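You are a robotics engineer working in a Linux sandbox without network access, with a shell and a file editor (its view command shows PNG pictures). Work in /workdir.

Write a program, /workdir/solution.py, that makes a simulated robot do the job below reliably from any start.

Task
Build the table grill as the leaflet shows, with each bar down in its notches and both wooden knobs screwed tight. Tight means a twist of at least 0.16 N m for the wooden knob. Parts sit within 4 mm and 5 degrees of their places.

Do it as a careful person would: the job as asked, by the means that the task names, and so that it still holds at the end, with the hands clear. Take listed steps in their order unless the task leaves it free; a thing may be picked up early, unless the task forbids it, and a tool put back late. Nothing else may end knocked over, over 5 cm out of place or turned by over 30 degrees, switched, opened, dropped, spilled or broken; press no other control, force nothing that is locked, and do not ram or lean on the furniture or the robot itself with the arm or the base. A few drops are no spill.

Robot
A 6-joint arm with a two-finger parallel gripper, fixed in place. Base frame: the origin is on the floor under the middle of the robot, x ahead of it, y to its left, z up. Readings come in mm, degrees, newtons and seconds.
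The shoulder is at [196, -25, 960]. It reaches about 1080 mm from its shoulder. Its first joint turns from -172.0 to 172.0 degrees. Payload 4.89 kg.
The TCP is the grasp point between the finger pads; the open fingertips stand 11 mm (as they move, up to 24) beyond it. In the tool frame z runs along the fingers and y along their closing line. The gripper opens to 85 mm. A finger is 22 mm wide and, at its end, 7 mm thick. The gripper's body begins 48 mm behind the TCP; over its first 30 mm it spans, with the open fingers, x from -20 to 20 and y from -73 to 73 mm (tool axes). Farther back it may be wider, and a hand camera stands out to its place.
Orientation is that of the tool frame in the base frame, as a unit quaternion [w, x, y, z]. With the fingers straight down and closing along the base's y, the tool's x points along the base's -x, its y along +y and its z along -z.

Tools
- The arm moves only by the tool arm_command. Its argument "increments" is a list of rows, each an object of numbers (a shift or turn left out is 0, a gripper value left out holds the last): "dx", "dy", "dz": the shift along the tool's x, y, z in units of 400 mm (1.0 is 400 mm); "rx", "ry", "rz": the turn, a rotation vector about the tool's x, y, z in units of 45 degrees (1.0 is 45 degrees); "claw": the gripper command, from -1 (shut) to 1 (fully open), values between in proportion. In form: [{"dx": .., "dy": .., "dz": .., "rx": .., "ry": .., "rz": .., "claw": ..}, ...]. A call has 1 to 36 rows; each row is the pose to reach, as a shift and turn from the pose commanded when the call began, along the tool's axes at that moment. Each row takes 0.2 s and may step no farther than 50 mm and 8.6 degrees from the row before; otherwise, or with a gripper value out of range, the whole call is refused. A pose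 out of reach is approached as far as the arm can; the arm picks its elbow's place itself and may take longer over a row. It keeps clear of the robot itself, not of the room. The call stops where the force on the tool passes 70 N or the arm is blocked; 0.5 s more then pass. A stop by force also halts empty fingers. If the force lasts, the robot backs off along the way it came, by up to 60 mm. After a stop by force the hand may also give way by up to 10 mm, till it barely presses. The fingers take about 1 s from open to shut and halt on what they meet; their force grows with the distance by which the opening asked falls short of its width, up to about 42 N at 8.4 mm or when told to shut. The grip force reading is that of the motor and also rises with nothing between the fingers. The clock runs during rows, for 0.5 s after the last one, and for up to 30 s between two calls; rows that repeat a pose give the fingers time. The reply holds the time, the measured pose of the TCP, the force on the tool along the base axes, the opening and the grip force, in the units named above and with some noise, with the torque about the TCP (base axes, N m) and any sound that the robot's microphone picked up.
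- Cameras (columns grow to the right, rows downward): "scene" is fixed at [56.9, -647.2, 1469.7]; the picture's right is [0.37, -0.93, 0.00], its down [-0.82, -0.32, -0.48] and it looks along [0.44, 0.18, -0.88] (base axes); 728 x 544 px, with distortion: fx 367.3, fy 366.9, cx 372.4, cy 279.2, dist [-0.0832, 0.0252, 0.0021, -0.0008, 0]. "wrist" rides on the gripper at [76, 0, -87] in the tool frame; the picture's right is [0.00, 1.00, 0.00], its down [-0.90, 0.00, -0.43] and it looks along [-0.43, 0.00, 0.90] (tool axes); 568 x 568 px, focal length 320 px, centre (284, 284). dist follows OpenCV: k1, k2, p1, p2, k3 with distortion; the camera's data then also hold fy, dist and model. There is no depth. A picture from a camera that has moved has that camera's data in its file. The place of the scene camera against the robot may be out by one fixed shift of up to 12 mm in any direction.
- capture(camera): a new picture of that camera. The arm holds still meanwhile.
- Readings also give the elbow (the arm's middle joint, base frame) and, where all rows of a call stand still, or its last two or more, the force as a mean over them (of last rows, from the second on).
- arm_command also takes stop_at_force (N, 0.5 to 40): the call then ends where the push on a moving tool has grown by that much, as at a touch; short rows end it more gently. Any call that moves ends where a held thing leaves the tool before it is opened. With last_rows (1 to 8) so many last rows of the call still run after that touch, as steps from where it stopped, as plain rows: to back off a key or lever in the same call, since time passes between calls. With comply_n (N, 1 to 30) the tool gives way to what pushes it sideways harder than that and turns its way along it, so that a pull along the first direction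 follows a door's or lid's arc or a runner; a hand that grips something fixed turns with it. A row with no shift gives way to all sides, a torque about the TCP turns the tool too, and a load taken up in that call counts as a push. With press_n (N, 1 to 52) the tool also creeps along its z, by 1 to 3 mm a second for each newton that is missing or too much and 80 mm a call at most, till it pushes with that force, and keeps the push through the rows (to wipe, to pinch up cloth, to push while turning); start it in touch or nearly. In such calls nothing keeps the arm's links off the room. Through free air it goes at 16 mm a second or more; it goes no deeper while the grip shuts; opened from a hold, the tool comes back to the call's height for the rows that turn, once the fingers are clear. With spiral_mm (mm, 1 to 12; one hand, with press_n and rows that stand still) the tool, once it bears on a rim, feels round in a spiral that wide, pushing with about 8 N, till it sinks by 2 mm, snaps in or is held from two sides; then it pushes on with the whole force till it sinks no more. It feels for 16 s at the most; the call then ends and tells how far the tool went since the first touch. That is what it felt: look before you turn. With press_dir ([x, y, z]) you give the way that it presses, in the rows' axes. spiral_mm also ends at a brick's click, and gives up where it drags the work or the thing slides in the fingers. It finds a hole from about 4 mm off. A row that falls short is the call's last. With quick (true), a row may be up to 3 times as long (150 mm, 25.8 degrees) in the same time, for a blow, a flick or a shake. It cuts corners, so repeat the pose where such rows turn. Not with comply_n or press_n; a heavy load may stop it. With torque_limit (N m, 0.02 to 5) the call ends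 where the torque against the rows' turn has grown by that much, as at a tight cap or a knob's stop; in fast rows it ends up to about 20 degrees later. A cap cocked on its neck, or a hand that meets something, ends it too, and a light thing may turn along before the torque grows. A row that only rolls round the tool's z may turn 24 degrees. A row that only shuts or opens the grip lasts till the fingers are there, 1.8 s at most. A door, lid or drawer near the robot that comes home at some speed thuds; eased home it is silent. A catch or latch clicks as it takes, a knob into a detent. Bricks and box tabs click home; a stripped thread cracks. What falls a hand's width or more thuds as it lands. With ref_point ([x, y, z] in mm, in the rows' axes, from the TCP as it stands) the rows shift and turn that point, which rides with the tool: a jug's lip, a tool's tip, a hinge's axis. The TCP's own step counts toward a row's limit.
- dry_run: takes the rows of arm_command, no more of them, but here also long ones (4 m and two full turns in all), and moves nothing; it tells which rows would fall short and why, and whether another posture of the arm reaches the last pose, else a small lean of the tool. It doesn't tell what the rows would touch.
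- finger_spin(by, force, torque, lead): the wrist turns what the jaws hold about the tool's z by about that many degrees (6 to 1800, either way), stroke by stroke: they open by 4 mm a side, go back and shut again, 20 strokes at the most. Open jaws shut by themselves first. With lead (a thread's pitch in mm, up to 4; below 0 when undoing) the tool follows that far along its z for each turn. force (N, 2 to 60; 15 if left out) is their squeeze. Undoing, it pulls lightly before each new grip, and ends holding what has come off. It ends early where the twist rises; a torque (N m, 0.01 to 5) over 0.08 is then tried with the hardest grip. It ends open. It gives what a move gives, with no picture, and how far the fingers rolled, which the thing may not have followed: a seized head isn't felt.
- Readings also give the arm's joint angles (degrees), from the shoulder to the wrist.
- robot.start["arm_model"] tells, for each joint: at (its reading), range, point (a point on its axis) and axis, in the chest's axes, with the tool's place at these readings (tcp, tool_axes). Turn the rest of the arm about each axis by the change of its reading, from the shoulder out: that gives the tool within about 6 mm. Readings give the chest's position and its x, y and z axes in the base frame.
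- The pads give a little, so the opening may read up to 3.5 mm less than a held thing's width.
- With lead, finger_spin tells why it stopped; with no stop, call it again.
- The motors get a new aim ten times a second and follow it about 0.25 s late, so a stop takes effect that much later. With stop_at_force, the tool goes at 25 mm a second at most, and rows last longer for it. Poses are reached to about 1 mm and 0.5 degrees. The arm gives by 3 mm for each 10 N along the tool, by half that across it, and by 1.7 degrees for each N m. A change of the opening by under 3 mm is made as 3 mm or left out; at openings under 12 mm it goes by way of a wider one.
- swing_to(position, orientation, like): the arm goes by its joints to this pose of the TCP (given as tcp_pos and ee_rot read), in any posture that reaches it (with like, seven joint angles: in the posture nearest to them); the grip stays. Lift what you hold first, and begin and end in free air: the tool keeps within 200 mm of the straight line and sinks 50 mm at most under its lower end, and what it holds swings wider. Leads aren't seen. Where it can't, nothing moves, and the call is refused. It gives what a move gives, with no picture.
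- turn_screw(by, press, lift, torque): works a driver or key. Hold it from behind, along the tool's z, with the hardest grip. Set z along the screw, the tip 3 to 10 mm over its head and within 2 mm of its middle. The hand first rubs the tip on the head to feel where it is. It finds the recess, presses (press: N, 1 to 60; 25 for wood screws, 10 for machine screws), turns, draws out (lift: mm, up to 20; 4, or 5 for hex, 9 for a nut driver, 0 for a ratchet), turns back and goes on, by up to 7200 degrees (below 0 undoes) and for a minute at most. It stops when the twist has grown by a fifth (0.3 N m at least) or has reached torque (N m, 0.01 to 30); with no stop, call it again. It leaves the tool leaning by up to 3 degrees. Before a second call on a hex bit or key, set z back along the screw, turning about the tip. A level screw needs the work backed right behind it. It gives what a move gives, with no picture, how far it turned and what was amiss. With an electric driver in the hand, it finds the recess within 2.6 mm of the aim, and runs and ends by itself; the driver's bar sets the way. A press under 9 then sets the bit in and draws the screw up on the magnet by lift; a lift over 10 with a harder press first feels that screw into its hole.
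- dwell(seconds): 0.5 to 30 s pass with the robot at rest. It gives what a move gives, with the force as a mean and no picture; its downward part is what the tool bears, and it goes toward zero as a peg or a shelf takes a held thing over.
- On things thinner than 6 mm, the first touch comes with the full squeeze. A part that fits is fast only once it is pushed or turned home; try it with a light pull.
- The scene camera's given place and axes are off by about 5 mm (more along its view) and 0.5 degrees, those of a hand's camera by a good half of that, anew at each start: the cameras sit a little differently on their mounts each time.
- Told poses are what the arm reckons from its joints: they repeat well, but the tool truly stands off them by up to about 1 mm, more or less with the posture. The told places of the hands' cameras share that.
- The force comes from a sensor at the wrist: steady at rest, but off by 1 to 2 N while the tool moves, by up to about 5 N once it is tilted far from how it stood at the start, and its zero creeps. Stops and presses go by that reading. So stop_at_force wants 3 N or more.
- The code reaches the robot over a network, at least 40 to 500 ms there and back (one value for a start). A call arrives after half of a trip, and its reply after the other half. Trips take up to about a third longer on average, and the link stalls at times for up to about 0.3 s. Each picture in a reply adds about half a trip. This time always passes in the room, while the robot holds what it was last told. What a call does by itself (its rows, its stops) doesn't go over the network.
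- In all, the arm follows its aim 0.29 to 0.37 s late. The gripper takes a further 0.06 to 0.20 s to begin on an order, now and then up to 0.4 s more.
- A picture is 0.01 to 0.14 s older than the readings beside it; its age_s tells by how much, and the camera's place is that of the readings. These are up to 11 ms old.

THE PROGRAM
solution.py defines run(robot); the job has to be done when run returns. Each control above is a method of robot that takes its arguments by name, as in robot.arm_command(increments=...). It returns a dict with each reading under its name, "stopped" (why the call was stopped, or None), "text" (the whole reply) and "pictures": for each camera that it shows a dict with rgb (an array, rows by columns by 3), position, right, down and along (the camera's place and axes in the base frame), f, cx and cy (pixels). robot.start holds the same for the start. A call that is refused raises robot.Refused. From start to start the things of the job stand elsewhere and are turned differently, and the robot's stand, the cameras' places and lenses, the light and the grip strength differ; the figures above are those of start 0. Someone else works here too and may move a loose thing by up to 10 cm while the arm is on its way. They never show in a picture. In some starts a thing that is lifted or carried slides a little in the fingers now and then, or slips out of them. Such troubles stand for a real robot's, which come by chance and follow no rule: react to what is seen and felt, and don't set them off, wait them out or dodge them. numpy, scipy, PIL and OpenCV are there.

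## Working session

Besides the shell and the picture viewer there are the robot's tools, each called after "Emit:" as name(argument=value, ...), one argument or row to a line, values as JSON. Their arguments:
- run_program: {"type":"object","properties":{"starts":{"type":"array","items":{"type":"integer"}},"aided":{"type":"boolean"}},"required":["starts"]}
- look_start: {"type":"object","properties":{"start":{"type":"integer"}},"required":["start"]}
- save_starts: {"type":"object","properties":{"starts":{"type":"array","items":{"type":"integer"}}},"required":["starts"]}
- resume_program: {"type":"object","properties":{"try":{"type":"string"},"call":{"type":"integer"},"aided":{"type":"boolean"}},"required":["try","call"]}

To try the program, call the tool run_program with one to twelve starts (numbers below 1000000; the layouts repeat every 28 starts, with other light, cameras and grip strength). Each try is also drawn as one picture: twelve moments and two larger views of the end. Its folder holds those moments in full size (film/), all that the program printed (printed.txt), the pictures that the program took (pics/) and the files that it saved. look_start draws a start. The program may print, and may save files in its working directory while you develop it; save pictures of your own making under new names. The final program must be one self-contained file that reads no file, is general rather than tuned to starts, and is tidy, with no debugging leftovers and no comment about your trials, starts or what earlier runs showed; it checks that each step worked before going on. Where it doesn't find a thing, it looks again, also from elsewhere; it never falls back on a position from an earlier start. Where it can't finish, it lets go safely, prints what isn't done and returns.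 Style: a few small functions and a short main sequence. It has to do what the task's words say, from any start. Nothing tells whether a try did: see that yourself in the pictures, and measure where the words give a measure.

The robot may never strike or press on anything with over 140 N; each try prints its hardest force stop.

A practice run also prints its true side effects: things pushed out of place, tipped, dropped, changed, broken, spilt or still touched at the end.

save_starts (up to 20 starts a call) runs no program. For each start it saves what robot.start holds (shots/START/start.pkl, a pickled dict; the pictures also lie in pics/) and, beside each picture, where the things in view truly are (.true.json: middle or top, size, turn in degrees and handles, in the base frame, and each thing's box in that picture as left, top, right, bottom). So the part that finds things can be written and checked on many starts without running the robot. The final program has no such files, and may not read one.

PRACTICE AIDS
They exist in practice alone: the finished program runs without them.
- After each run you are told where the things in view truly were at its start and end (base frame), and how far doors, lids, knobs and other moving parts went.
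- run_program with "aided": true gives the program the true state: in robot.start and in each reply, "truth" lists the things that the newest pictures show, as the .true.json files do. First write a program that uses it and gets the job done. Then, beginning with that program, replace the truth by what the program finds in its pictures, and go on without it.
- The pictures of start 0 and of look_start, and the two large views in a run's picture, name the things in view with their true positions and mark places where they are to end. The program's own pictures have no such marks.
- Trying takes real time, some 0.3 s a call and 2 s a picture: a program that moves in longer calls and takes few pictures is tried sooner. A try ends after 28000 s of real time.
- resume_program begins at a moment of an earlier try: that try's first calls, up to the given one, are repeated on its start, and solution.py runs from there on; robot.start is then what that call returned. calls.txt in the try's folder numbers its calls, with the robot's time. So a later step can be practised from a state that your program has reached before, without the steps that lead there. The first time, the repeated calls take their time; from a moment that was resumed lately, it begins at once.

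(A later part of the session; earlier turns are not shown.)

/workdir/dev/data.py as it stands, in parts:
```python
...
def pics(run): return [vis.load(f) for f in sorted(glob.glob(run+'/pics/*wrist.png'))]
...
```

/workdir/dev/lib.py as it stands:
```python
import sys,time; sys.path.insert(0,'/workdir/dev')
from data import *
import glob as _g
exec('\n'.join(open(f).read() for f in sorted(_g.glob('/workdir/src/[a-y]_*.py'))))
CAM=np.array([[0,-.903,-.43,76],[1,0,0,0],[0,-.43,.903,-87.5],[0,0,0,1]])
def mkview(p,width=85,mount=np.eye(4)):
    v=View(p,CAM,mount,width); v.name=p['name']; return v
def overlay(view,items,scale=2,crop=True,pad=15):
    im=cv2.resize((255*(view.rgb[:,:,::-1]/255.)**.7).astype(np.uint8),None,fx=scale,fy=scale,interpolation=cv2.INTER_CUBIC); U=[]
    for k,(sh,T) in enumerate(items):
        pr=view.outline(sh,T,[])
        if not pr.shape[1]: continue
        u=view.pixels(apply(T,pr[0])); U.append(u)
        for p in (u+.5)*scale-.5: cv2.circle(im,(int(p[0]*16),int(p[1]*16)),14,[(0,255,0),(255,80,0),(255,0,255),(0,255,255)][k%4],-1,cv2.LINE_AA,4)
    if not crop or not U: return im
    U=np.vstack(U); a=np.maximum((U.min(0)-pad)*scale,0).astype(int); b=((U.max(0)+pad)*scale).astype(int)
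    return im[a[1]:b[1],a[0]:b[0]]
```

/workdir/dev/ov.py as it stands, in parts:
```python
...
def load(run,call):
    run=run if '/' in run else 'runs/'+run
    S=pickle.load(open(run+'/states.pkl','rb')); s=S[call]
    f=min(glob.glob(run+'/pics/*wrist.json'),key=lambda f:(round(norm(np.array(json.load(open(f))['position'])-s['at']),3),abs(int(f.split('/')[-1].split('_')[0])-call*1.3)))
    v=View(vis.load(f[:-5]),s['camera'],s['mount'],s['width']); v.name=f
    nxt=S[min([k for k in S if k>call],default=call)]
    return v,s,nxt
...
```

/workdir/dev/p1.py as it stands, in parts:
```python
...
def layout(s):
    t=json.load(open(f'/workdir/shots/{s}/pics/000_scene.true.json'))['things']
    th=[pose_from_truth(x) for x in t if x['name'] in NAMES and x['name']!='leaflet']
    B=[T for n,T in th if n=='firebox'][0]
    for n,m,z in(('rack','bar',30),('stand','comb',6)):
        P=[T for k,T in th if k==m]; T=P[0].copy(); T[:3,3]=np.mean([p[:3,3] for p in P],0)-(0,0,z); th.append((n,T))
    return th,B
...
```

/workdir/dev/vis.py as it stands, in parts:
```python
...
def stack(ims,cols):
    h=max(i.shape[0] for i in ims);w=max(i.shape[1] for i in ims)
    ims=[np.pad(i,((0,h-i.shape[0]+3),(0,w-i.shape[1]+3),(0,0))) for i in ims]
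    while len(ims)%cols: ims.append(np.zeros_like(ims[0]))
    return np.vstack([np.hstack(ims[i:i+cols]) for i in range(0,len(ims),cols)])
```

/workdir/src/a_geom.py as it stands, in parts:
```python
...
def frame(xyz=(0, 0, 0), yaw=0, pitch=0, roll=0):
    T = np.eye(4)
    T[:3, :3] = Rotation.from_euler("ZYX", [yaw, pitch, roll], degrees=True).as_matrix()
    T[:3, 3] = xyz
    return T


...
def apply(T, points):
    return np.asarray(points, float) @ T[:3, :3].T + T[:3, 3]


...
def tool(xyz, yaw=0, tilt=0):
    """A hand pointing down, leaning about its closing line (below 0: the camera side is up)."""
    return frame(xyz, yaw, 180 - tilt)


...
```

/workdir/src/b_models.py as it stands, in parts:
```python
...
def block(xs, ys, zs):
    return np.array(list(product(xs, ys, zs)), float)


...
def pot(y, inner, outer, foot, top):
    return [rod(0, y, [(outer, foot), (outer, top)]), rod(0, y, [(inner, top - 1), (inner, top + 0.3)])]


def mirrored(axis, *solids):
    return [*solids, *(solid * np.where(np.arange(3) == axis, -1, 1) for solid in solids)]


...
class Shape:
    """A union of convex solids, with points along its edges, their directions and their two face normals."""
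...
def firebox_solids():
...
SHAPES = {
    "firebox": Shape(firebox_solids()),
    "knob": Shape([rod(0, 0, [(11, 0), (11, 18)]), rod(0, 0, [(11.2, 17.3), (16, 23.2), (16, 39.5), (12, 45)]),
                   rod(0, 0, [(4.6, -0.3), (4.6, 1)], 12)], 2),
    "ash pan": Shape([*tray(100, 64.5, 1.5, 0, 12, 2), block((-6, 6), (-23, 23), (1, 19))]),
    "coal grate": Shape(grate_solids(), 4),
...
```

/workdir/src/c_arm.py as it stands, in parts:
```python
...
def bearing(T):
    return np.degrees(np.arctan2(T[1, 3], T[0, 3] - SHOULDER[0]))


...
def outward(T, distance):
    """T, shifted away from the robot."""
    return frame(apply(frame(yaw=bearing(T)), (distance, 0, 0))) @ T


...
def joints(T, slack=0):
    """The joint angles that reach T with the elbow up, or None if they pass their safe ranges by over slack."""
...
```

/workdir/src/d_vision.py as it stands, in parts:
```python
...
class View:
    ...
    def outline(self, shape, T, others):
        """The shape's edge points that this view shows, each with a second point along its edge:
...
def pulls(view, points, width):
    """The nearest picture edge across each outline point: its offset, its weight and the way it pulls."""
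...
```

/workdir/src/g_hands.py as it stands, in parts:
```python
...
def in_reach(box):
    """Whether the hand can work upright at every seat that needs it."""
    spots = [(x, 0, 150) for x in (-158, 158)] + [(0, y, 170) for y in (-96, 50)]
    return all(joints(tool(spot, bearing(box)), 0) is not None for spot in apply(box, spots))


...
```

```bash
cd /workdir; cut -c1-150 runs/019_start10/log.txt | grep -v "reach_for\|locate\| put\|arm_co \[\|finger" | sed -n '4,200p' | head -120
```

```text
 28   47 build_in knob 
 30   75 find knob true[ 0.  -1.1 -0.2] tilt90 cpu0
 30   75 plan knob w32 at[-13.1   0.   38.5] lean 30>60 q6 74>7 goal z 862.8 cpu2
 33   84   fit knob 0.73 [-0.1  0.1 -0.1  0.  -0.   0.4]  true[ 0.1 -1.2 -0.2] tilt90
 34   88     arm_co stop_a=5 [ 611.9 -142.4  779.5] F [ 0.1 -0.4 -0.1] Mz 0.04 w 42.0 
 39   98   fit knob 0.88 [-1.1  0.6 -0.7 -0.6 -2.4  0.7] hand true[-1.1 -0.7 -1.1] tilt1
 39   98   fit firebox 0.76 [-0.6 -0.3  0.1 -0.   0.  -0.2]  true[  1.1  -0.5 -10.4] tilt0
 40  104     arm_co stop_a=4 [741.4 257.9 861.8] F [ 0.3  1.9 -1.2] Mz -0.21 w 31.9 row 23: the force on the tool
 43  108   fit knob 0.84 [ 1.3  0.9 -0.1 -0.1 -0.2  0.2]  true[-0.8 -1.2 -0.6] tilt0
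 44  109 tighten knob
 47  115   fit knob 0.70 [ 0.6  0.7 -0.1 -0.  -0.   1. ]  true[-0.1 -1.  -0.6] tilt0
 48  119     arm_co stop_a=5 [755.3 258.8 870. ] F [-0.6 -0.3  0.6] Mz 0.01 w 50.4 
 54  287     arm_co torque=0.25 [755.  258.2 864.6] F [-0.6  0.2 -0.3] Mz -0.3 w 31.7 row 3: the torque grew by the
 59  295   fit firebox 0.78 [ 0.4  0.3  0.2 -0.   0.   0.1]  true[ -0.3  -0.8 -10.5] tilt0
 59  295   fit knob 0.62 [-0.   0.9  0.9  0.6  0.5 -0.1]  true[ 0.5 -1.5 -0.8] tilt0
 59  295 build_in knob 
 61  299 find knob true[ 0.1 -1.1 -0.2] tilt90 cpu1
 61  299 plan knob none cpu0
 61  299 bring_nearer knob 
 64  310   fit knob 0.56 [-0.3  0.4 -0.5  0.   0.   1. ]  true[ 0.4 -1.5  0.3] tilt90
 65  314     arm_co stop_a=5 [ 913.1 -317.7  781.1] F [-0.4  0.4  0.2] Mz -0.01 w 50.4 
 67  318 set_down  
 70  327     arm_co stop_a=5 [887.9 -62.8 781.4] F [ 0.  -0.1  0.2] Mz 0.0 w 31.9 row 18: the force on the tool
 73  332 !! MISHAP build_in the knob had to be laid nearer
 74  333 build_in knob 
 76  337 find knob true[-1.1 -0.8 -0.2] tilt90 cpu0
 76  337 plan knob w32 at[14.2  0.  36.2] lean 20>70 q6 -107>-46 goal z 860.7 cpu1
 79  345   fit knob 0.62 [-0.2  1.3 -0.6  0.   0.   0.1]  true[-0.9 -2.1  0.4] tilt90
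 80  349     arm_co stop_a=5 [886.2 -65.2 780.5] F [0.1 0.5 0.3] Mz 0.01 w 50.4 
 85  358   fit knob 0.67 [ 1.4  0.6  0.5 -0.1  0.1 -0.1] hand true[0.4 0.4 1. ] tilt1
 85  358   fit firebox 0.87 [-0.   0.6 -0.4  0.   0.   0. ]  true[ -0.3  -1.4 -10.2] tilt0
 86  363     arm_co stop_a=4 [758.9 -42.8 864.4] F [ 1.2  0.1 -2.2] Mz -0.18 w 31.9 row 18: the force on the tool
 87  367     arm_co press_=6 spiral=4 [760.1 -43.4 857.6] F [ 1.4  0.2 -1.2] Mz -0.19 w 31.7 row 3: it sank and bears agai uch: [0.9, -1.2, -7.0]
 90  370   fit knob 0.67 [ 1.5  0.   1.1 -0.1 -0.6  0. ]  true[-0.2 -1.7 -1.6] tilt0
 91  372 tighten knob
 94  378   fit knob 0.69 [ 1.3 -0.7  0.3  0.   0.   4.2]  true[-0.  -0.9 -0.9] tilt0
 95  382     arm_co stop_a=5 [755.9 -56.8 870.9] F [-0.5  0.5 -0.6] Mz 0.0 w 50.4 
101  560     arm_co torque=0.25 [756.2 -57.8 866.6] F [-0.1  0.4 -0.6] Mz -0.3 w 31.2 row 3: the torque grew by the
106  567   fit firebox 0.78 [ 0.2 -0.2  0.3  0.   0.   0.3]  true[  0.5  -1.2 -10.5] tilt0
106  567   fit knob 0.59 [ 0.2 -0.8  0.6 -0.1  0.3 -0. ]  true[ 0.1 -0.7 -0.5] tilt0
106  567 build_in ash pan 
108  571 find ash pan true[-0.4 -0.7 -0.7] tilt0 cpu1
108  571 plan ash pan w12 at[-0.  -0.  28.5] lean 0>0 q6 -5>-3 goal z 810.9 cpu0
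111  576   fit ash pan 0.85 [-0.7 -0.5  1.  -0.   0.   0.1]  true[ 0.2 -0.3 -1.7] tilt0
112  580     arm_co stop_a=5 [617.6 436.2 779.9] F [0.9 0.6 0.1] Mz 0.0 w 27.9 
117  589   fit ash pan 0.85 [ 0.9 -0.1 -0.  -0.6  0.4 -0.1] hand true[ 0.5  0.1 -1.8] tilt0
117  589   fit firebox 0.76 [ 0.3 -0.1  0.3  0.   0.   0. ]  true[  0.2  -1.1 -10.8] tilt0
118  596     arm_co stop_a=4 [756.5 101.7 812.4] F [ 0.2  0.4 -1.8] Mz -0.01 w 14.1 row 31: the force on the tool
121  599   fit ash pan 0.82 [ 0.1  0.9  1.   0.1 -0.2 -0.1]  true[ 0.9 -0.1 -2.3] tilt0
124  604   fit firebox 0.80 [ 0.1  0.4 -0.1 -0.   0.  -0. ]  true[  0.2  -1.5 -10.7] tilt0
124  604   fit ash pan 0.79 [ 2.2  1.4  1.7  0.6 -0.2  0.6]  true[-1.4 -1.  -3. ] tilt0
124  604 build_in coal grate 
126  607 find coal grate true[-0.3 -1.4 -1. ] tilt0 cpu1
126  607 plan coal grate w14.4 at[-0.  -0.  30.5] lean 0>0 q6 6>-3 goal z 834.2 cpu0
129  613   fit coal grate 0.84 [-0.6 -0.2  0.4 -0.   0.  -0. ]  true[ 0.3 -1.2 -1.4] tilt0
130  617     arm_co stop_a=5 [833.5 425.8 780.8] F [-0.4  0.4  0.5] Mz 0.01 w 30.8 
135  626   fit coal grate 0.73 [ 0.4 -0.  -0.7 -0.4  0.5 -0.2] hand true[ 0.3  0.1 -1.6] tilt0
135  626   fit firebox 0.73 [-0.  -0.4  0.1 -0.   0.   0. ]  true[  0.2  -1.  -10.8] tilt0
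136  632     arm_co stop_a=4 [755.1 101.7 834. ] F [ 0.8  0.5 -2.8] Mz 0.0 w 14.1 row 27: the force on the tool
139  635   fit coal grate 0.69 [ 0.1  1.5  0.5 -0.2  0.2 -0.3]  true[ 0.8 -0.7 -2. ] tilt0
142  640   fit firebox 0.77 [-0.   0.5 -0.2 -0.   0.  -0. ]  true[  0.2  -1.5 -10.6] tilt0
142  640   fit coal grate 0.58 [ 0.3  1.2  0.3  0.1  0.3 -0.2]  true[ 0.7 -0.9 -1.6] tilt0
142  640 build_in drip cup 
144  643 find drip cup true[ 0.2 -1.7 -0.9] tilt0 cpu0
144  643 plan drip cup w36 at[-0.   0.  38.7] lean 0>0 q6 4>-3 goal z 813.3 cpu1
147  648   fit drip cup 0.87 [-0.4 -0.2  0.5 -0.  -0.   2.2]  true[ 0.6 -1.6 -1.4] tilt0
148  653     arm_co stop_a=5 [559.2 -17.5 789.2] F [0.1 0.8 0.4] Mz 0.01 w 50.4 
153  660   fit drip cup 0.74 [ 0.5  0.5 -0.3  0.1 -1.1 -0.4] hand true[ 0.2 -0.8 -1.3] tilt0
153  660   fit firebox 0.77 [ 0.1 -0.3  0.3 -0.   0.   0. ]  true[  0.1  -1.2 -10.9] tilt0
154  666     arm_co stop_a=4 [660.2 100.1 825.6] F [-0.8  0.4  0.5] Mz 0.01 w 35.6 row 26: the force on the tool
155  670     arm_co press_=6 spiral=4 [659.2 100.5 817.2] F [-0.1  0.5  0.3] Mz 0.02 w 35.6 row 3: it sank and bears agai uch: [-0.7, 0.3, -8.0]
158  673   fit drip cup 0.78 [ 0.9  0.4 -1.   0.2 -1.2  0.3] hand true[ 0.7 -1.2 -2.3] tilt1
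158  673   fit firebox 0.78 [ 0.1 -0.   0.1 -0.   0.  -0. ]  true[  0.1  -1.2 -11. ] tilt0
159  679     arm_co stop_a=4 [661.3  99.5 825.9] F [-0.6  0.6  0.6] Mz 0.0 w 35.6 row 25: the force on the tool
160  683     arm_co press_=6 spiral=4 [659.9  99.6 817.2] F [-0.4  0.3  1.1] Mz 0.01 w 35.6 row 3: it sank and bears agai uch: [-1.6, 0.0, -8.6]
163  685   fit drip cup 0.78 [ 0.3  0.2 -0.4 -0.2 -0.1 -0.3] hand true[ 0.6 -0.8 -1.9] tilt1
163  685   fit firebox 0.77 [-0.   0.1 -0.  -0.   0.   0. ]  true[  0.1  -1.3 -11. ] tilt0
164  691     arm_co stop_a=4 [661.8  99.6 826. ] F [-0.6  1.1  0.1] Mz 0.01 w 35.6 row 25: the force on the tool
165  695     arm_co press_=6 spiral=4 [660.4  99.  817.5] F [-0.9  0.7  1.2] Mz 0.0 w 35.6 row 3: it sank and bears agai ch: [-1.3, -0.5, -8.7]
167  698 set_down  
170  706     arm_co stop_a=5 [559.7 -17.3 789.3] F [-0.2  0.4  0.3] Mz 0.02 w 35.6 row 17: the force on the tool
174  712 build_in drip cup 
176  715 find drip cup true[-0.1 -1.1 -0.9] tilt0 cpu0
176  715 plan drip cup w36 at[-0.   0.  38.7] lean 0>0 q6 4>-4 goal z 813.7 cpu1
179  720   fit drip cup 0.88 [-1.  -0.1  0.6 -0.  -0.  -2.3]  true[ 0.9 -1.  -1.5] tilt0
180  724     arm_co stop_a=5 [559.3 -16.2 789.3] F [0.2 0.4 0.4] Mz 0.01 w 50.4 
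185  732   fit drip cup 0.69 [-0.   0.5 -0.7  0.  -1.2  0.6] hand true[ 0.4 -0.5 -1.4] tilt0
185  732   fit firebox 0.78 [ 0.1  0.  -0.1 -0.   0.  -0. ]  true[  0.   -1.3 -10.9] tilt0
186  738     arm_co stop_a=4 [660.4 100.5 826.2] F [-1.  -0.1 -0.4] Mz 0.0 w 35.2 row 25: the force on the tool
187  742     arm_co press_=6 spiral=4 [658.5  99.3 817.3] F [-0.4  0.8  0.4] Mz 0.01 w 35.2 row 3: it sank and bears agai ch: [-1.6, -1.1, -8.6]
190  745   fit drip cup 0.82 [ 0.4  0.3 -0.4 -0.4 -0.2 -0.3] hand true[ 0.5 -0.7 -2.3] tilt1
190  745   fit firebox 0.77 [-0.  -0.3  0.1 -0.   0.  -0. ]  true[  0.  -1. -11.] tilt0
191  751     arm_co stop_a=4 [660.9 100.  826.6] F [-0.8  0.1  0.7] Mz 0.01 w 35.2 row 24: the force on the tool
192  755     arm_co press_=6 spiral=4 [658.9 100.1 817.5] F [-0.7  0.2  0.3] Mz 0.01 w 35.2 row 3: it sank and bears agai uch: [-1.7, 0.0, -8.9]
195  758   fit drip cup 0.80 [ 0.1  0.  -0.1  0.  -0.4  0. ] hand true[ 0.4 -0.8 -1.4] tilt1
195  758   fit firebox 0.78 [-0.1  0.3 -0.3 -0.   0.  -0. ]  true[  0.1  -1.3 -10.7] tilt0
196  764     arm_co stop_a=4 [660.2 100.  825.7] F [-0.3  0.1  0. ] Mz 0.0 w 35.2 row 24: the force on the tool
197  767     arm_co press_=6 spiral=4 [659.2  99.7 817.3] F [-0.1  0.2  1.3] Mz 0.01 w 35.2 row 3: it sank and bears agai ch: [-0.9, -0.1, -8.1]
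199  770 set_down  
202  778     arm_co stop_a=5 [560.6 -16.  789.2] F [-0.3  0.9  0.6] Mz 0.02 w 35.2 row 16: the force on the tool
206  784 build_in drip cup 
208  786 find drip cup true[-0.4 -0.9 -0.9] tilt0 cpu0
208  786 plan drip cup w36 at[-0.   0.  38.7] lean 0>0 q6 8>-3 goal z 813.5 cpu1
211  792   fit drip cup 0.89 [-0.9 -0.3  0.6 -0.  -0.  -0.1]  true[ 0.5 -0.6 -1.5] tilt0
212  796     arm_co stop_a=5 [560.5 -15.3 789.8] F [-0.3  0.2  0.4] Mz 0.01 w 50.4 
217  805   fit drip cup 0.73 [-0.6  0.5  0.4  0.2 -0.9  0.4] hand true[ 0.2 -0.6 -0.6] tilt0
217  805   fit firebox 0.77 [ 0.  -0.3  0.2 -0.   0.   0. ]  true[  0.1  -1.  -10.9] tilt0
218  811     arm_co stop_a=4 [659.2  99.8 825.7] F [-0.9 -0.1  0.2] Mz 0.01 w 35.6 row 25: the force on the tool
219  815     arm_co press_=6 spiral=4 [658.4  99.3 817.9] F [-0.1 -0.4  0.3] Mz 0.0 w 35.6 row 3: it sank and bears agai ch: [-0.7, -0.4, -7.8]
222  817   fit drip cup 0.78 [ 0.9  0.4 -1.2 -0.2 -0.7 -0.1] hand true[ 0.7 -1.  -1.6] tilt0
222  817   fit firebox 0.77 [-0.1  0.1 -0.2 -0.  -0.  -0. ]  true[  0.2  -1.1 -10.7] tilt0
223  823     arm_co stop_a=4 [660.5 100.3 826.9] F [-0.6 -0.2 -0.1] Mz 0.01 w 35.6 row 25: the force on the tool
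224  828     arm_co press_=6 spiral=4 [657.8  99.8 817.9] F [-0.5 -0.3  0.6] Mz 0.02 w 35.6 row 3: it sank and bears agai ch: [-2.4, -0.5, -9.0]
227  831   fit drip cup 0.75 [ 0.1 -0.  -0.2 -0.4 -0.6 -0.1] hand true[ 1.1 -0.9 -2.3] tilt0
227  831   fit firebox 0.77 [ 0.1  0.1 -0.1 -0.   0.   0. ]  true[  0.1  -1.2 -10.6] tilt0
228  837     arm_co stop_a=4 [660.4  99.8 826.2] F [-0.6  0.4  0. ] Mz 0.01 w 35.6 row 24: the force on the tool
229  842     arm_co press_=6 spiral=4 [658.9  99.4 817.8] F [ 0.1 -0.4  0. ] Mz 0.01 w 35.6 row 3: it sank and bears agai ch: [-1.3, -0.3, -8.4]
231  844 set_down  
234  852     arm_co stop_a=5 [561.4 -15.1 790. ] F [-0.2 -0.3  0.4] Mz 0.01 w 35.6 row 17: the force on the tool
238  858 build_in drip cup 
```

```bash
cd /workdir; cut -c1-170 runs/019_start18/log.txt | grep -v "reach_for\|locate\| put\|arm_co \[" | sed -n '1,60p'
```

```text
 10   20   fit firebox 0.49 [-2.8 -0.8 -0.   0.  -0.   2.8]  true[-48.8  10.7 -10. ] tilt0
 10   20   fit firebox 0.56 [-3.4 -3.  -0.   0.  -0.   2.7]  true[ -1.    1.1 -10. ] tilt0
 28   53 survey fire[970 155] ash [727 498] coal[955 519] gutt[ 677 -125] bar[ 918 -226] bar[ 918 -188] bar[918 -75] bar[ 918 -264] bar[ 918 -112] bar[ 918 -150] comb[697
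 28   53 build_in knob 
 30   80 find knob true[ 0.  -0.5  0.7] tilt90 cpu1
 30   80 plan knob w32 at[13.1  0.  38.5] lean 30>60 q6 37>107 goal z 861.9 cpu2
 33   89   fit knob 0.60 [ 0.3 -0.2  0.   0.   0.   0.6]  true[-0.3 -0.3  0.6] tilt90
 34   93     arm_co stop_a=5 [ 761.8 -111.5  778.7] F [1.2 1.  0.2] Mz -0.11 w 50.3 
 39  104   fit knob 0.68 [-1.8  0.3  2.9 -0.3  4.1 -0.4] hand true[-1.3 -3.2  3.5] tilt0
 39  104   fit firebox 0.80 [-0.9  0.8 -0.2 -0.   0.  -0.2]  true[ 0.4 -0.4 -9.1] tilt0
 40  110     arm_co stop_a=4 [998.3 296.7 870.8] F [ 2.5 -1.2 -1.8] Mz 0.31 w 32.0 row 21: the force on the tool
 41  115     arm_co press_=6 spiral=4 [998.8 298.4 862.4] F [ 2.2 -1.6 -1.8] Mz 0.32 w 32.0 row 3: it sank and bears agai ouch: [0.8, 1.8, -8.5]
 44  118   fit knob 0.81 [ 0.5  1.4 -1.9  0.2  0.2  0.4]  true[-0.9 -1.4  2.5] tilt0
 45  120 tighten knob
 48  126   fit knob 0.66 [ 1.2  0.6 -0.5  0.   0.   6.3]  true[-1.6 -0.6  1. ] tilt0
 49  128     arm_co stop_a=5 [913.6 281.7 937.4] F [ 1.   1.3 -1. ] Mz 0.01 w 50.3  out of reach, approached as far as the arm can: row 2 (row 2: joint 3 at its end (1 is
 50  129 build_in knob 
 52  136 find knob true[-0.6 -0.2  0.7] tilt90 cpu1
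 52  136 plan knob w32 at[-11.9   0.   40.3] lean 38>52 q6 48>-6 goal z 863.4 cpu1
 55  145   fit knob 0.79 [ 0.2  0.6  0.4 -0.  -0.   0.9]  true[-0.8 -0.8  0.3] tilt90
 56  149     arm_co stop_a=5 [ 765.2 -251.3  777.7] F [ 1.8 -0.7 -1.6] Mz 0.19 w 50.3 
 61  161   fit knob 0.77 [-1.   0.3  0.5  0.3  2.   0.3] hand true[-1.3  0.2  1.1] tilt0
 61  161   fit firebox 0.76 [ 0.7  0.2 -0.3 -0.   0.   0.2]  true[-0.3 -0.6 -8.8] tilt0
 62  163     arm_co stop_a=4 [990.2 305.7 907.9] F [ 1.8 -1.8 -1. ] Mz 0.25 w 31.6 row 3: the force on the tool 
 63  180     arm_co press_=6 spiral=4 [989.5 305.2 907.4] F [ 5.7 -0.3  3.7] Mz 0.22 w 31.6  ch: [-0.5, -0.6, -0.4]
 66  183   fit knob 0.79 [-0.2  0.1 -0.4 -0.5 -0.1 -0.5] hand true[-0.8 -0.7  0.8] tilt0
 66  183   fit firebox 0.76 [ 0.7  0.1 -0.3 -0.   0.   0. ]  true[-1.  -0.7 -8.5] tilt0
 67  185     arm_co stop_a=4 [989.4 306.3 907.3] F [ 1.7 -2.  -0.3] Mz 0.28 w 31.6 row 3: the force on the tool 
 68  202     arm_co press_=6 spiral=4 [989.2 305.7 907.2] F [ 2.9 -0.9  3.7] Mz 0.18 w 31.6  ch: [-0.2, -0.5, -0.1]
 71  205   fit knob 0.81 [-0.1  0.1  0.2 -0.2  2.2 -0.4] hand true[-0.3 -0.2  0.9] tilt0
 71  205   fit firebox 0.77 [ 0. -0. -0.  0. -0. -0.]  true[-1.  -0.7 -8.5] tilt0
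 72  207     arm_co stop_a=4 [989.7 305.9 906.8] F [ 1.8 -1.2 -1. ] Mz 0.18 w 31.6 row 4: the force on the tool 
 73  225     arm_co press_=6 spiral=4 [989.7 306.  906.4] F [ 4.7 -0.1  2.9] Mz 0.23 w 31.6  ouch: [0.0, 0.1, -0.2]
 75  227 set_down  
 78  239     arm_co stop_a=5 [ 765.7 -252.9  778.5] F [ 2.2 -1.1 -1.3] Mz 0.21 w 31.6 row 17: the force on the tool
 82  246 build_in knob 
 84  253 find knob true[-0.2  0.3  0.7] tilt90 cpu1
 84  253 plan knob w32 at[-11.9   0.   40.3] lean 38>52 q6 48>-6 goal z 862.7 cpu1
 87  262   fit knob 0.79 [ 0.   0.7  0.  -0.  -0.   0.7]  true[-0.3 -0.4  0.6] tilt90
 88  266     arm_co stop_a=5 [ 765.9 -252.4  777.1] F [ 2.  -1.1 -1.9] Mz 0.22 w 50.3 
 93  278   fit knob 0.85 [-0.8  0.  -0.2 -0.4  2.1  0.5] hand true[-0.8  0.   1.2] tilt0
 93  278   fit firebox 0.81 [ 0.1  0.  -0.2  0.  -0.  -0. ]  true[-1.1 -0.7 -8.3] tilt0
 94  280     arm_co stop_a=4 [990.3 307.3 907.6] F [ 1.3 -1.2 -1.1] Mz 0.18 w 31.3 row 3: the force on the tool 
 95  297     arm_co press_=6 spiral=4 [990.1 307.  906.9] F [ 3.  -0.7  4.8] Mz 0.16 w 31.3  ch: [-0.2, -0.3, -0.6]
 98  300   fit knob 0.85 [-0.1  0.2 -0.4  0.1  0.4  0.4] hand true[-0.1  0.2  1.1] tilt1
 98  300   fit firebox 0.76 [-0.2  0.   0.1  0.  -0.   0. ]  true[-1.  -0.7 -8.4] tilt0
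 99  302     arm_co stop_a=4 [990.8 306.9 906.9] F [ 1.7 -1.6 -1.1] Mz 0.27 w 31.3 row 3: the force on the tool 
100  319     arm_co press_=6 spiral=4 [990.4 307.7 906.6] F [ 0.9 -0.1  3. ] Mz 0.22 w 31.3  uch: [-0.1, 0.5, -0.2]
103  322   fit knob 0.81 [-0.4 -0.1 -0.  -0.2 -1.2 -0.3] hand true[-0.7  0.1  1.1] tilt1
103  322   fit firebox 0.77 [-0.2 -0.1  0.1  0.  -0.  -0.1]  true[-0.8 -0.7 -8.5] tilt0
104  324     arm_co stop_a=4 [991.2 305.7 906.5] F [ 2.6 -1.2 -1. ] Mz 0.22 w 31.3 row 4: the force on the tool 
105  342     arm_co press_=6 spiral=4 [990.2 305.7 906.3] F [ 5.1 -0.2  4.6] Mz 0.16 w 31.3  ch: [-0.5, -0.2, -0.2]
107  344 set_down  
110  357     arm_co stop_a=5 [ 766.6 -254.2  777.9] F [ 0.8 -1.6 -1.7] Mz 0.08 w 31.3 row 19: the force on the tool
114  363 build_in knob 
116  370 find knob true[-0.3  0.1  0.7] tilt90 cpu1
116  370 plan knob w32 at[-14.2   0.   36.2] lean 20>70 q6 57>20 goal z 858.6 cpu1
119  379   fit knob 0.74 [-0.1  0.1  0.1 -0.   0.  -0.1]  true[-0.3  0.   0.6] tilt90
120  383     arm_co stop_a=5 [ 769.5 -251.1  780. ] F [ 0.8 -0.8 -1.1] Mz 0.08 w 42.5 
125  396   fit knob 0.85 [-2.7  0.3  1.6 -0.1 -3.9  0.1] hand true[-3.1  0.8 -0.8] tilt0
```

```bash
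cd /workdir; export OMP_NUM_THREADS=1 OPENBLAS_NUM_THREADS=1; cat > dev/p2.py <<'E'
from p1 import *
for s in range(28):
    th,B=layout(s)
    if in_reach(outward(B,3)): continue
    near=np.vstack([apply(T,SHAPES[n].points) for n,T in th if n!='firebox'])[:,:2]; outline=apply(B,SHAPES['firebox'].points[::3])[:,:2]
    out=f'{s}: '
    for turn in (0,15,-15,30,-30,45,-45):
        for length in range(5,200,5):
            shift=apply(frame(yaw=bearing(B)+turn),(-length,0,0))
            if in_reach(outward(frame(shift)@B,4)): break
        out+=f"{turn}:{length}/{min(cdist(outline+k*shift[:2],near).min() for k in(.25,.5,.75,1)):.0f}  "
    print(out)
E
python3 dev/p2.py; python3 - <<'E'
import sys; sys.path.insert(0,'dev')
from ov import *
ims=[]
for run,c in (('019_start10',139),('019_start10',142),('019_start10',153),('019_start10',144)):
    v,s,n=load(run,c); sh=Shape(pot(-95.5,20.5,23.1,20,36),2)
    if v.outline(sh,n['box'],[]).shape[1]>5: ims.append(overlay(v,[(sh,n['box'])],5))
cv2.imwrite('dev/t.png',vis.stack(ims,4))
E
```

```text
0: 0:5/40  15:5/41  -15:5/40  30:5/42  -30:5/39  45:5/43  -45:5/40  
2: 0:5/17  15:5/16  -15:5/18  30:5/15  -30:5/19  45:10/10  -45:10/20  
7: 0:45/2  15:45/1  -15:45/1  30:50/1  -30:50/1  45:65/0  -45:60/0  
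8: 0:15/52  15:15/49  -15:15/56  30:15/46  -30:20/54  45:15/44  -45:25/46  
14: 0:35/21  15:35/26  -15:35/18  30:40/25  -30:40/14  45:45/29  -45:45/16  
16: 0:70/0  15:75/1  -15:75/0  30:80/1  -30:80/1  45:105/0  -45:100/0  
17: 0:15/30  15:15/32  -15:15/30  30:15/31  -30:15/31  45:20/24  -45:20/29  
18: 0:95/5  15:95/1  -15:105/0  30:105/0  -30:125/0  45:120/0  -45:180/0  
22: 0:40/26  15:40/20  -15:40/30  30:40/12  -30:50/33  45:50/1  -45:65/34  
23: 0:30/61  15:30/54  -15:30/65  30:35/44  -30:35/64  45:45/31  -45:40/65  
24: 0:30/18  15:35/17  -15:35/12  30:35/22  -30:35/11  45:45/22  -45:45/6  
26: 0:50/2  15:50/0  -15:50/15  30:60/0  -30:55/25  45:75/0  -45:70/34  
```

View /workdir/dev/t.png

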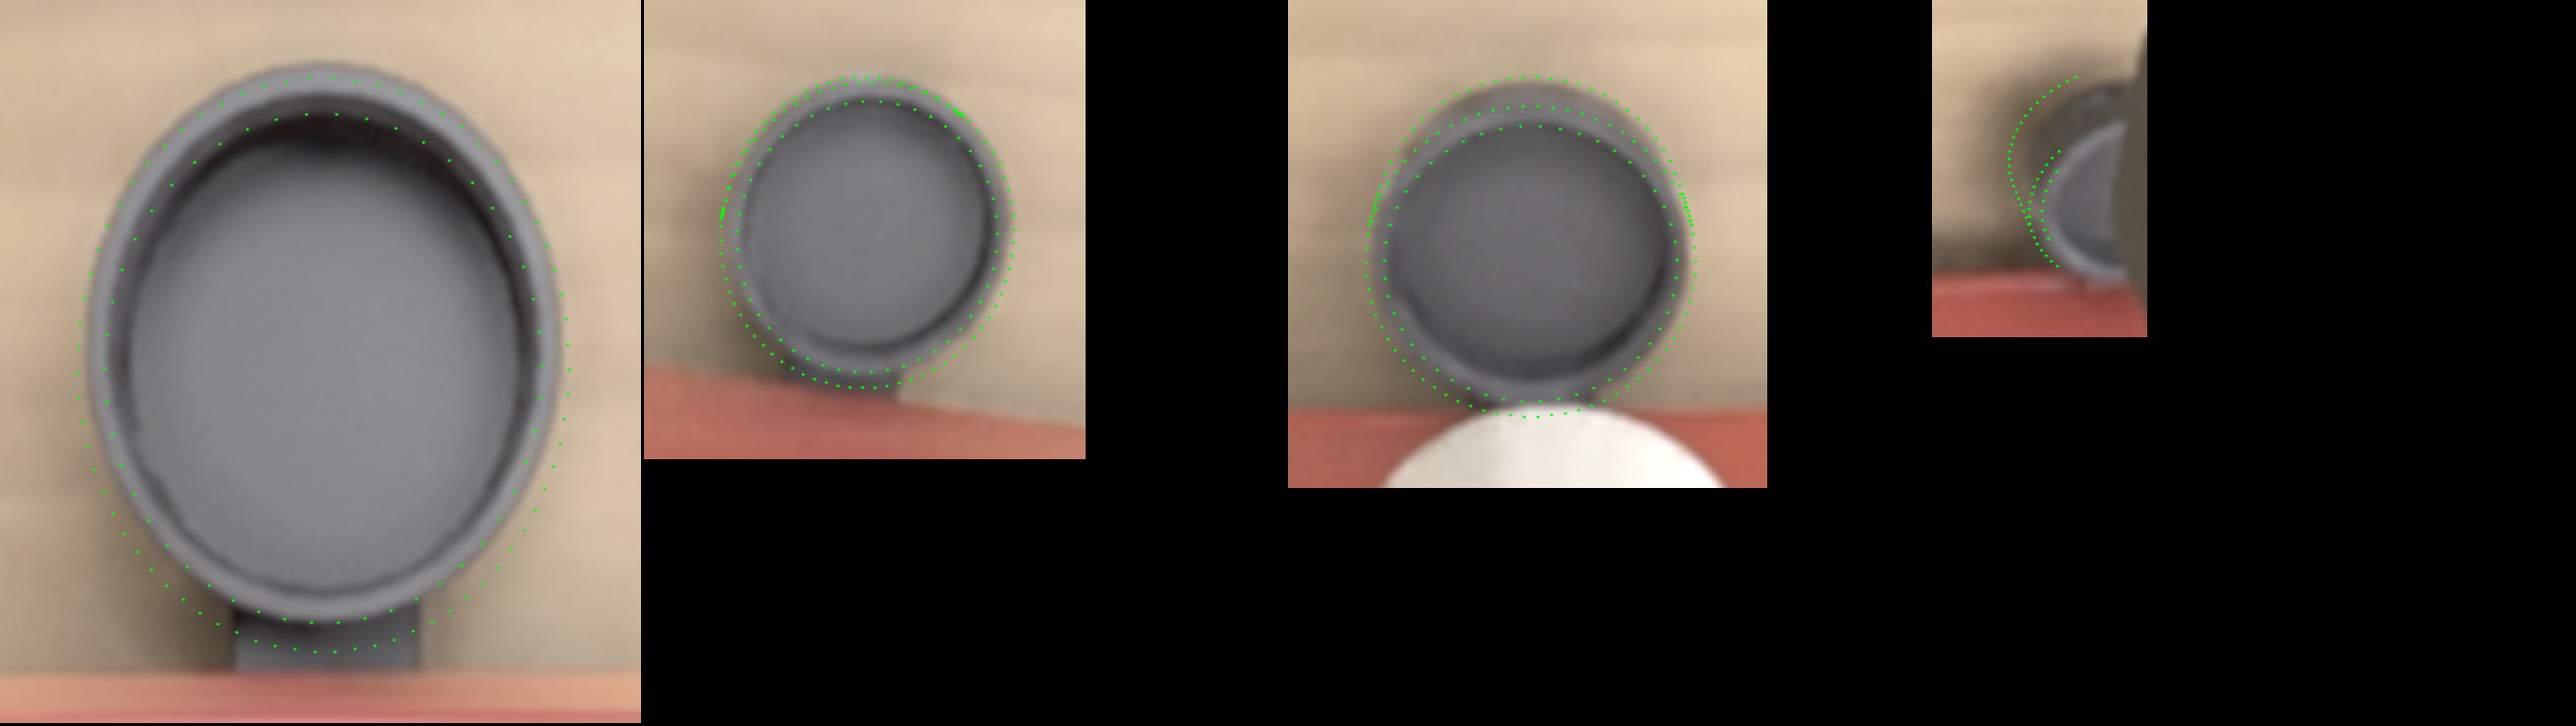

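```bash
cd /workdir; export OMP_NUM_THREADS=1 OPENBLAS_NUM_THREADS=1; cat > dev/fit4.py <<'E'
from ov import *
import os
D=[]
for run in sorted(glob.glob('runs/016_*')):
    if not os.path.exists(run+'/found.pkl'): continue
    F=pickle.load(open(run+'/found.pkl','rb')); B=F['things'][0][1]
    D+=[(mkview(p,mount=F['mount']),B) for p in pics(run)[2:6]]
for c in (111,121,124,139,142): v,s,n=load('019_start10',c); D.append((v,n['box']))
body=Shape(firebox_solids()[:3])
def resid(solids,width):
    sh=Shape(solids,2); out=[]
    for v,B in D:
        pr=v.outline(sh,B,[(body,B)])
        out.append((v,B,pr))
    return out
def score(solids):
    sh=Shape(solids,2); tot=n=0
    for v,B in D:
        pr=v.outline(sh,B,[(body,B)])
        if pr.shape[1]>3:
            o,w,_=pulls(v,apply(B,pr),1.2); tot+=(w*np.exp(-.5*(o/.7)**2)).sum(); n+=len(w)
    return tot/n
def opt(f,p):
    p=np.array(p,float); best=score(f(*p))
    for st in (1,1,.5,.25):
        for i in range(len(p)):
            for sg in(1,-1):
                while True:
                    q=p.copy(); q[i]+=sg*st; e=score(f(*q))
                    if e>best: best,p=e,q
                    else: break
    print(p,best)
if sys.argv[1]=='ring': opt(lambda y,i,o,f,t:pot(y,i,o,f,t),(-97,19.8,22.3,25,37))
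else: opt(lambda x0,x1,x2,y0,y1,y2,y3,z0,z1,z2:mirrored(0,block((x0,x2),(y0,-69),(z0,z1)),block((x1,x2),(y0,y3),(z0,z2)),block((x0,x2),(y0,y1),(z0,z2)),block((x0,x2),(y2,y3),(z0,z2))),(100,114.4,117,-112.3,-109.4,-84,-81.5,65,68,78))
E
(python3 dev/fit4.py ring & python3 dev/fit4.py br; wait); cat > dev/p2.py <<'E'
from p1 import *
def ok(B,spots,lean=0): return all(joints(tool(p,bearing(B),lean)) is not None for p in apply(B,spots))
K=[(x,0,150) for x in(-158,158)]
for s in range(28):
    th,B=layout(s); C=[(0,y,170) for y in(-96,50)]
    if ok(outward(B,3),K) and ok(outward(B,3),C,6): continue
    combs=np.vstack([apply(T,SHAPES[n].points) for n,T in th if n=='comb'])[:,:2]
    near=np.vstack([apply(T,SHAPES[n].points) for n,T in th if n not in('firebox','comb','stand')])[:,:2]
    out=f'{s}: rot {(np.degrees(np.arctan2(B[1,0],B[0,0]))-bearing(B))%180-90:.0f} '
    for rot in (0,8,16,24,-8):
        R=B@frame(yaw=rot)
        a=next(d for d in range(0,200,5) if ok(outward(R,3-d),K)); b=next(d for d in range(0,200,5) if ok(outward(R,3-d),C,6))
        P=outward(R,-max(a,b)); o=apply(P,SHAPES['firebox'].points[::2])[:,:2]; g=apply(P,[(x,-108,0) for x in range(-20,21,5)]+[(x,70,0) for x in range(-20,21,5)])[:,:2]
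        out+=f"| {rot}: k{a} c{b} gap {cdist(o,combs).min():.0f},{cdist(g,combs).min():.0f},{cdist(o,near).min():.0f} "
    print(out)
E
python3 dev/p2.py
```

```text
[-97.25  18.8   21.8   25.    37.  ] 0.6084225534214597
7: rot -9 | 0: k25 c15 gap 26,37,20 | 8: k5 c15 gap 27,45,36 | 16: k20 c15 gap 10,40,36 | 24: k40 c15 gap 1,23,41 | -8: k50 c15 gap 1,10,17 
8: rot -23 | 0: k15 c0 gap 85,98,52 | 8: k0 c0 gap 103,113,59 | 16: k0 c0 gap 89,112,59 | 24: k0 c0 gap 77,113,61 | -8: k30 c0 gap 57,83,51 
14: rot -3 | 0: k0 c5 gap 48,91,76 | 8: k5 c5 gap 41,96,72 | 16: k25 c5 gap 19,84,72 | 24: k45 c0 gap 0,75,77 | -8: k20 c5 gap 47,75,81 
16: rot -6 | 0: k45 c40 gap 5,22,47 | 8: k35 c40 gap 18,28,46 | 16: k55 c40 gap 0,12,47 | 24: k75 c40 gap 0,0,45 | -8: k65 c40 gap 0,3,36 
17: rot -14 | 0: k10 c0 gap 47,58,38 | 8: k0 c0 gap 58,68,44 | 16: k0 c0 gap 43,67,41 | 24: k0 c0 gap 32,69,40 | -8: k30 c0 gap 13,38,40 
18: rot -21 | 0: k95 c50 gap 16,25,11 | 8: k75 c55 gap 20,43,15 | 16: k55 c55 gap 24,63,28 | 24: k50 c55 gap 16,67,23 | -8: k115 c50 gap 0,8,20 
22: rot -26 | 0: k40 c0 gap 74,83,29 | 8: k20 c0 gap 80,100,22 | 16: k0 c0 gap 84,118,31 | 24: k0 c0 gap 74,122,47 | -8: k55 c0 gap 57,69,33 
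23: rot -7 | 0: k5 c0 gap 103,112,63 | 8: k0 c0 gap 102,117,65 | 16: k15 c0 gap 74,101,67 | 24: k35 c0 gap 43,84,71 | -8: k30 c0 gap 67,86,66 
24: rot -13 | 0: k25 c5 gap 33,43,50 | 8: k5 c5 gap 40,61,33 | 16: k0 c5 gap 28,62,33 | 24: k20 c5 gap 4,50,34 | -8: k45 c0 gap 14,22,42 
26: rot -11 | 0: k0 c20 gap 84,109,22 | 8: k0 c25 gap 93,105,30 | 16: k0 c25 gap 105,107,46 | 24: k0 c20 gap 95,110,62 | -8: k15 c20 gap 72,110,20 Traceback (most recent call last):
  File "/workdir/dev/fit4.py", line 34, in <module>
    else: opt(lambda x0,x1,x2,y0,y1,y2,y3,z0,z1,z2:mirrored(0,block((x0,x2),(y0,-69),(z0,z1)),block((x1,x2),(y0,y3),(z0,z2)),block((x0,x2),(y0,y1),(z0,z2)),block((x0,x2),(y2,y3),(z0,z2))),(100,114.4,117,-112.3,-109.4,-84,-81.5,65,68,78))
          ~~~^^^^^^^^^^^^^^^^^^^^^^^^^^^^^^^^^^^^^^^^^^^^^^^^^^^^^^^^^^^^^^^^^^^^^^^^^^^^^^^^^^^^^^^^^^^^^^^^^^^^^^^^^^^^^^^^^^^^^^^^^^^^^^^^^^^^^^^^^^^^^^^^^^^^^^^^^^^^^^^^^^^^^^^^^^^^^^^^^^^^^^^^^^^^^^^^^^^^^^^^^^^^^^^^^^^^^^^^^^^^^^^^
  File "/workdir/dev/fit4.py", line 29, in opt
    q=p.copy(); q[i]+=sg*st; e=score(f(*q))
                               ~~~~~^^^^^^^
  File "/workdir/dev/fit4.py", line 17, in score
    sh=Shape(solids,2); tot=n=0
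  File "<string>", line 103, in __init__
  File "scipy/spatial/_qhull.pyx", line 2492, in scipy.spatial._qhull.ConvexHull.__init__
  File "scipy/spatial/_qhull.pyx", line 356, in scipy.spatial._qhull._Qhull.__init__
scipy.spatial._qhull.QhullError: QH6154 Qhull precision error: Initial simplex is flat (facet 1 is coplanar with the interior point)

While executing:  | qhull i Qt
Options selected for Qhull 2020.2.r 2020/08/31:
  run-id 345400582  incidence  Qtriangulate  _pre-merge  _zero-centrum
  _max-width 43  Error-roundoff 1.6e-13  _one-merge 1.1e-12
  _near-inside 5.7e-12  Visible-distance 3.2e-13  U-max-coplanar 3.2e-13
  Width-outside 6.5e-13  _wide-facet 1.9e-12  _maxoutside 1.3e-12

precision problems (corrected unless 'Q0' or an error)
      2 degenerate hyperplanes recomputed with gaussian elimination
      2 nearly singular or axis-parallel hyperplanes
      2 zero divisors during back substitute
      3 zero divisors during gaussian elimination

The input to qhull appears to be less than 3 dimensional, or a
computation has overflowed.

Qhull could not construct a clearly convex simplex from points:
- p1(v4): 1e+02 -1.1e+02    66
- p2(v3): 1e+02   -69    66
- p4(v2): 1.2e+02 -1.1e+02    66
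- p0(v1): 1e+02 -1.1e+02    66

The center point is coplanar with a facet, or a vertex is coplanar
with a neighboring facet.  The maximum round off error for
computing distances is 1.6e-13.  The center point, facets and distances
to the center point are as follows:

center point    104.2   -101.5       66

facet p2 p4 p0 distance=    0
facet p1 p4 p0 distance=  -11
facet p1 p2 p0 distance= -4.2
facet p1 p2 p4 distance=    0

These points either have a maximum or minimum x-coordinate, or
they maximize the determinant for k coordinates.  Trial points
are first selected from points that maximize a coordinate.

The min and max coordinates for each dimension are:
  0:       100       117  difference=   17
  1:    -112.3  -2.225e-308  difference= 112.3
  2:        66        66  difference=    0

If the input should be full dimensional, you have several options that
may determine an initial simplex:
  - use 'QJ'  to joggle the input and make it full dimensional
  - use 'QbB' to scale the points to the unit cube
  - use 'QR0' to randomly rotate the input for different maximum points
  - use 'Qs'  to search all points for the initial simplex
  - use 'En'  to specify a maximum roundoff error less than 1.6e-13.
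  - trace execution with 'T3' to see the determinant for each point.

If the input is lower dimensional:
  - use 'QJ' to joggle the input and make it full dimensional
  - use 'Qbk:0Bk:0' to delete coordinate k from the input.  You should
    pick the coordinate with the least range.  The hull will have the
    correct topology.
  - determine the flat containing the points, rotate the points
    into a coordinate plane, and delete the other coordinates.
  - add one or more points to make the input full dimensional.
```

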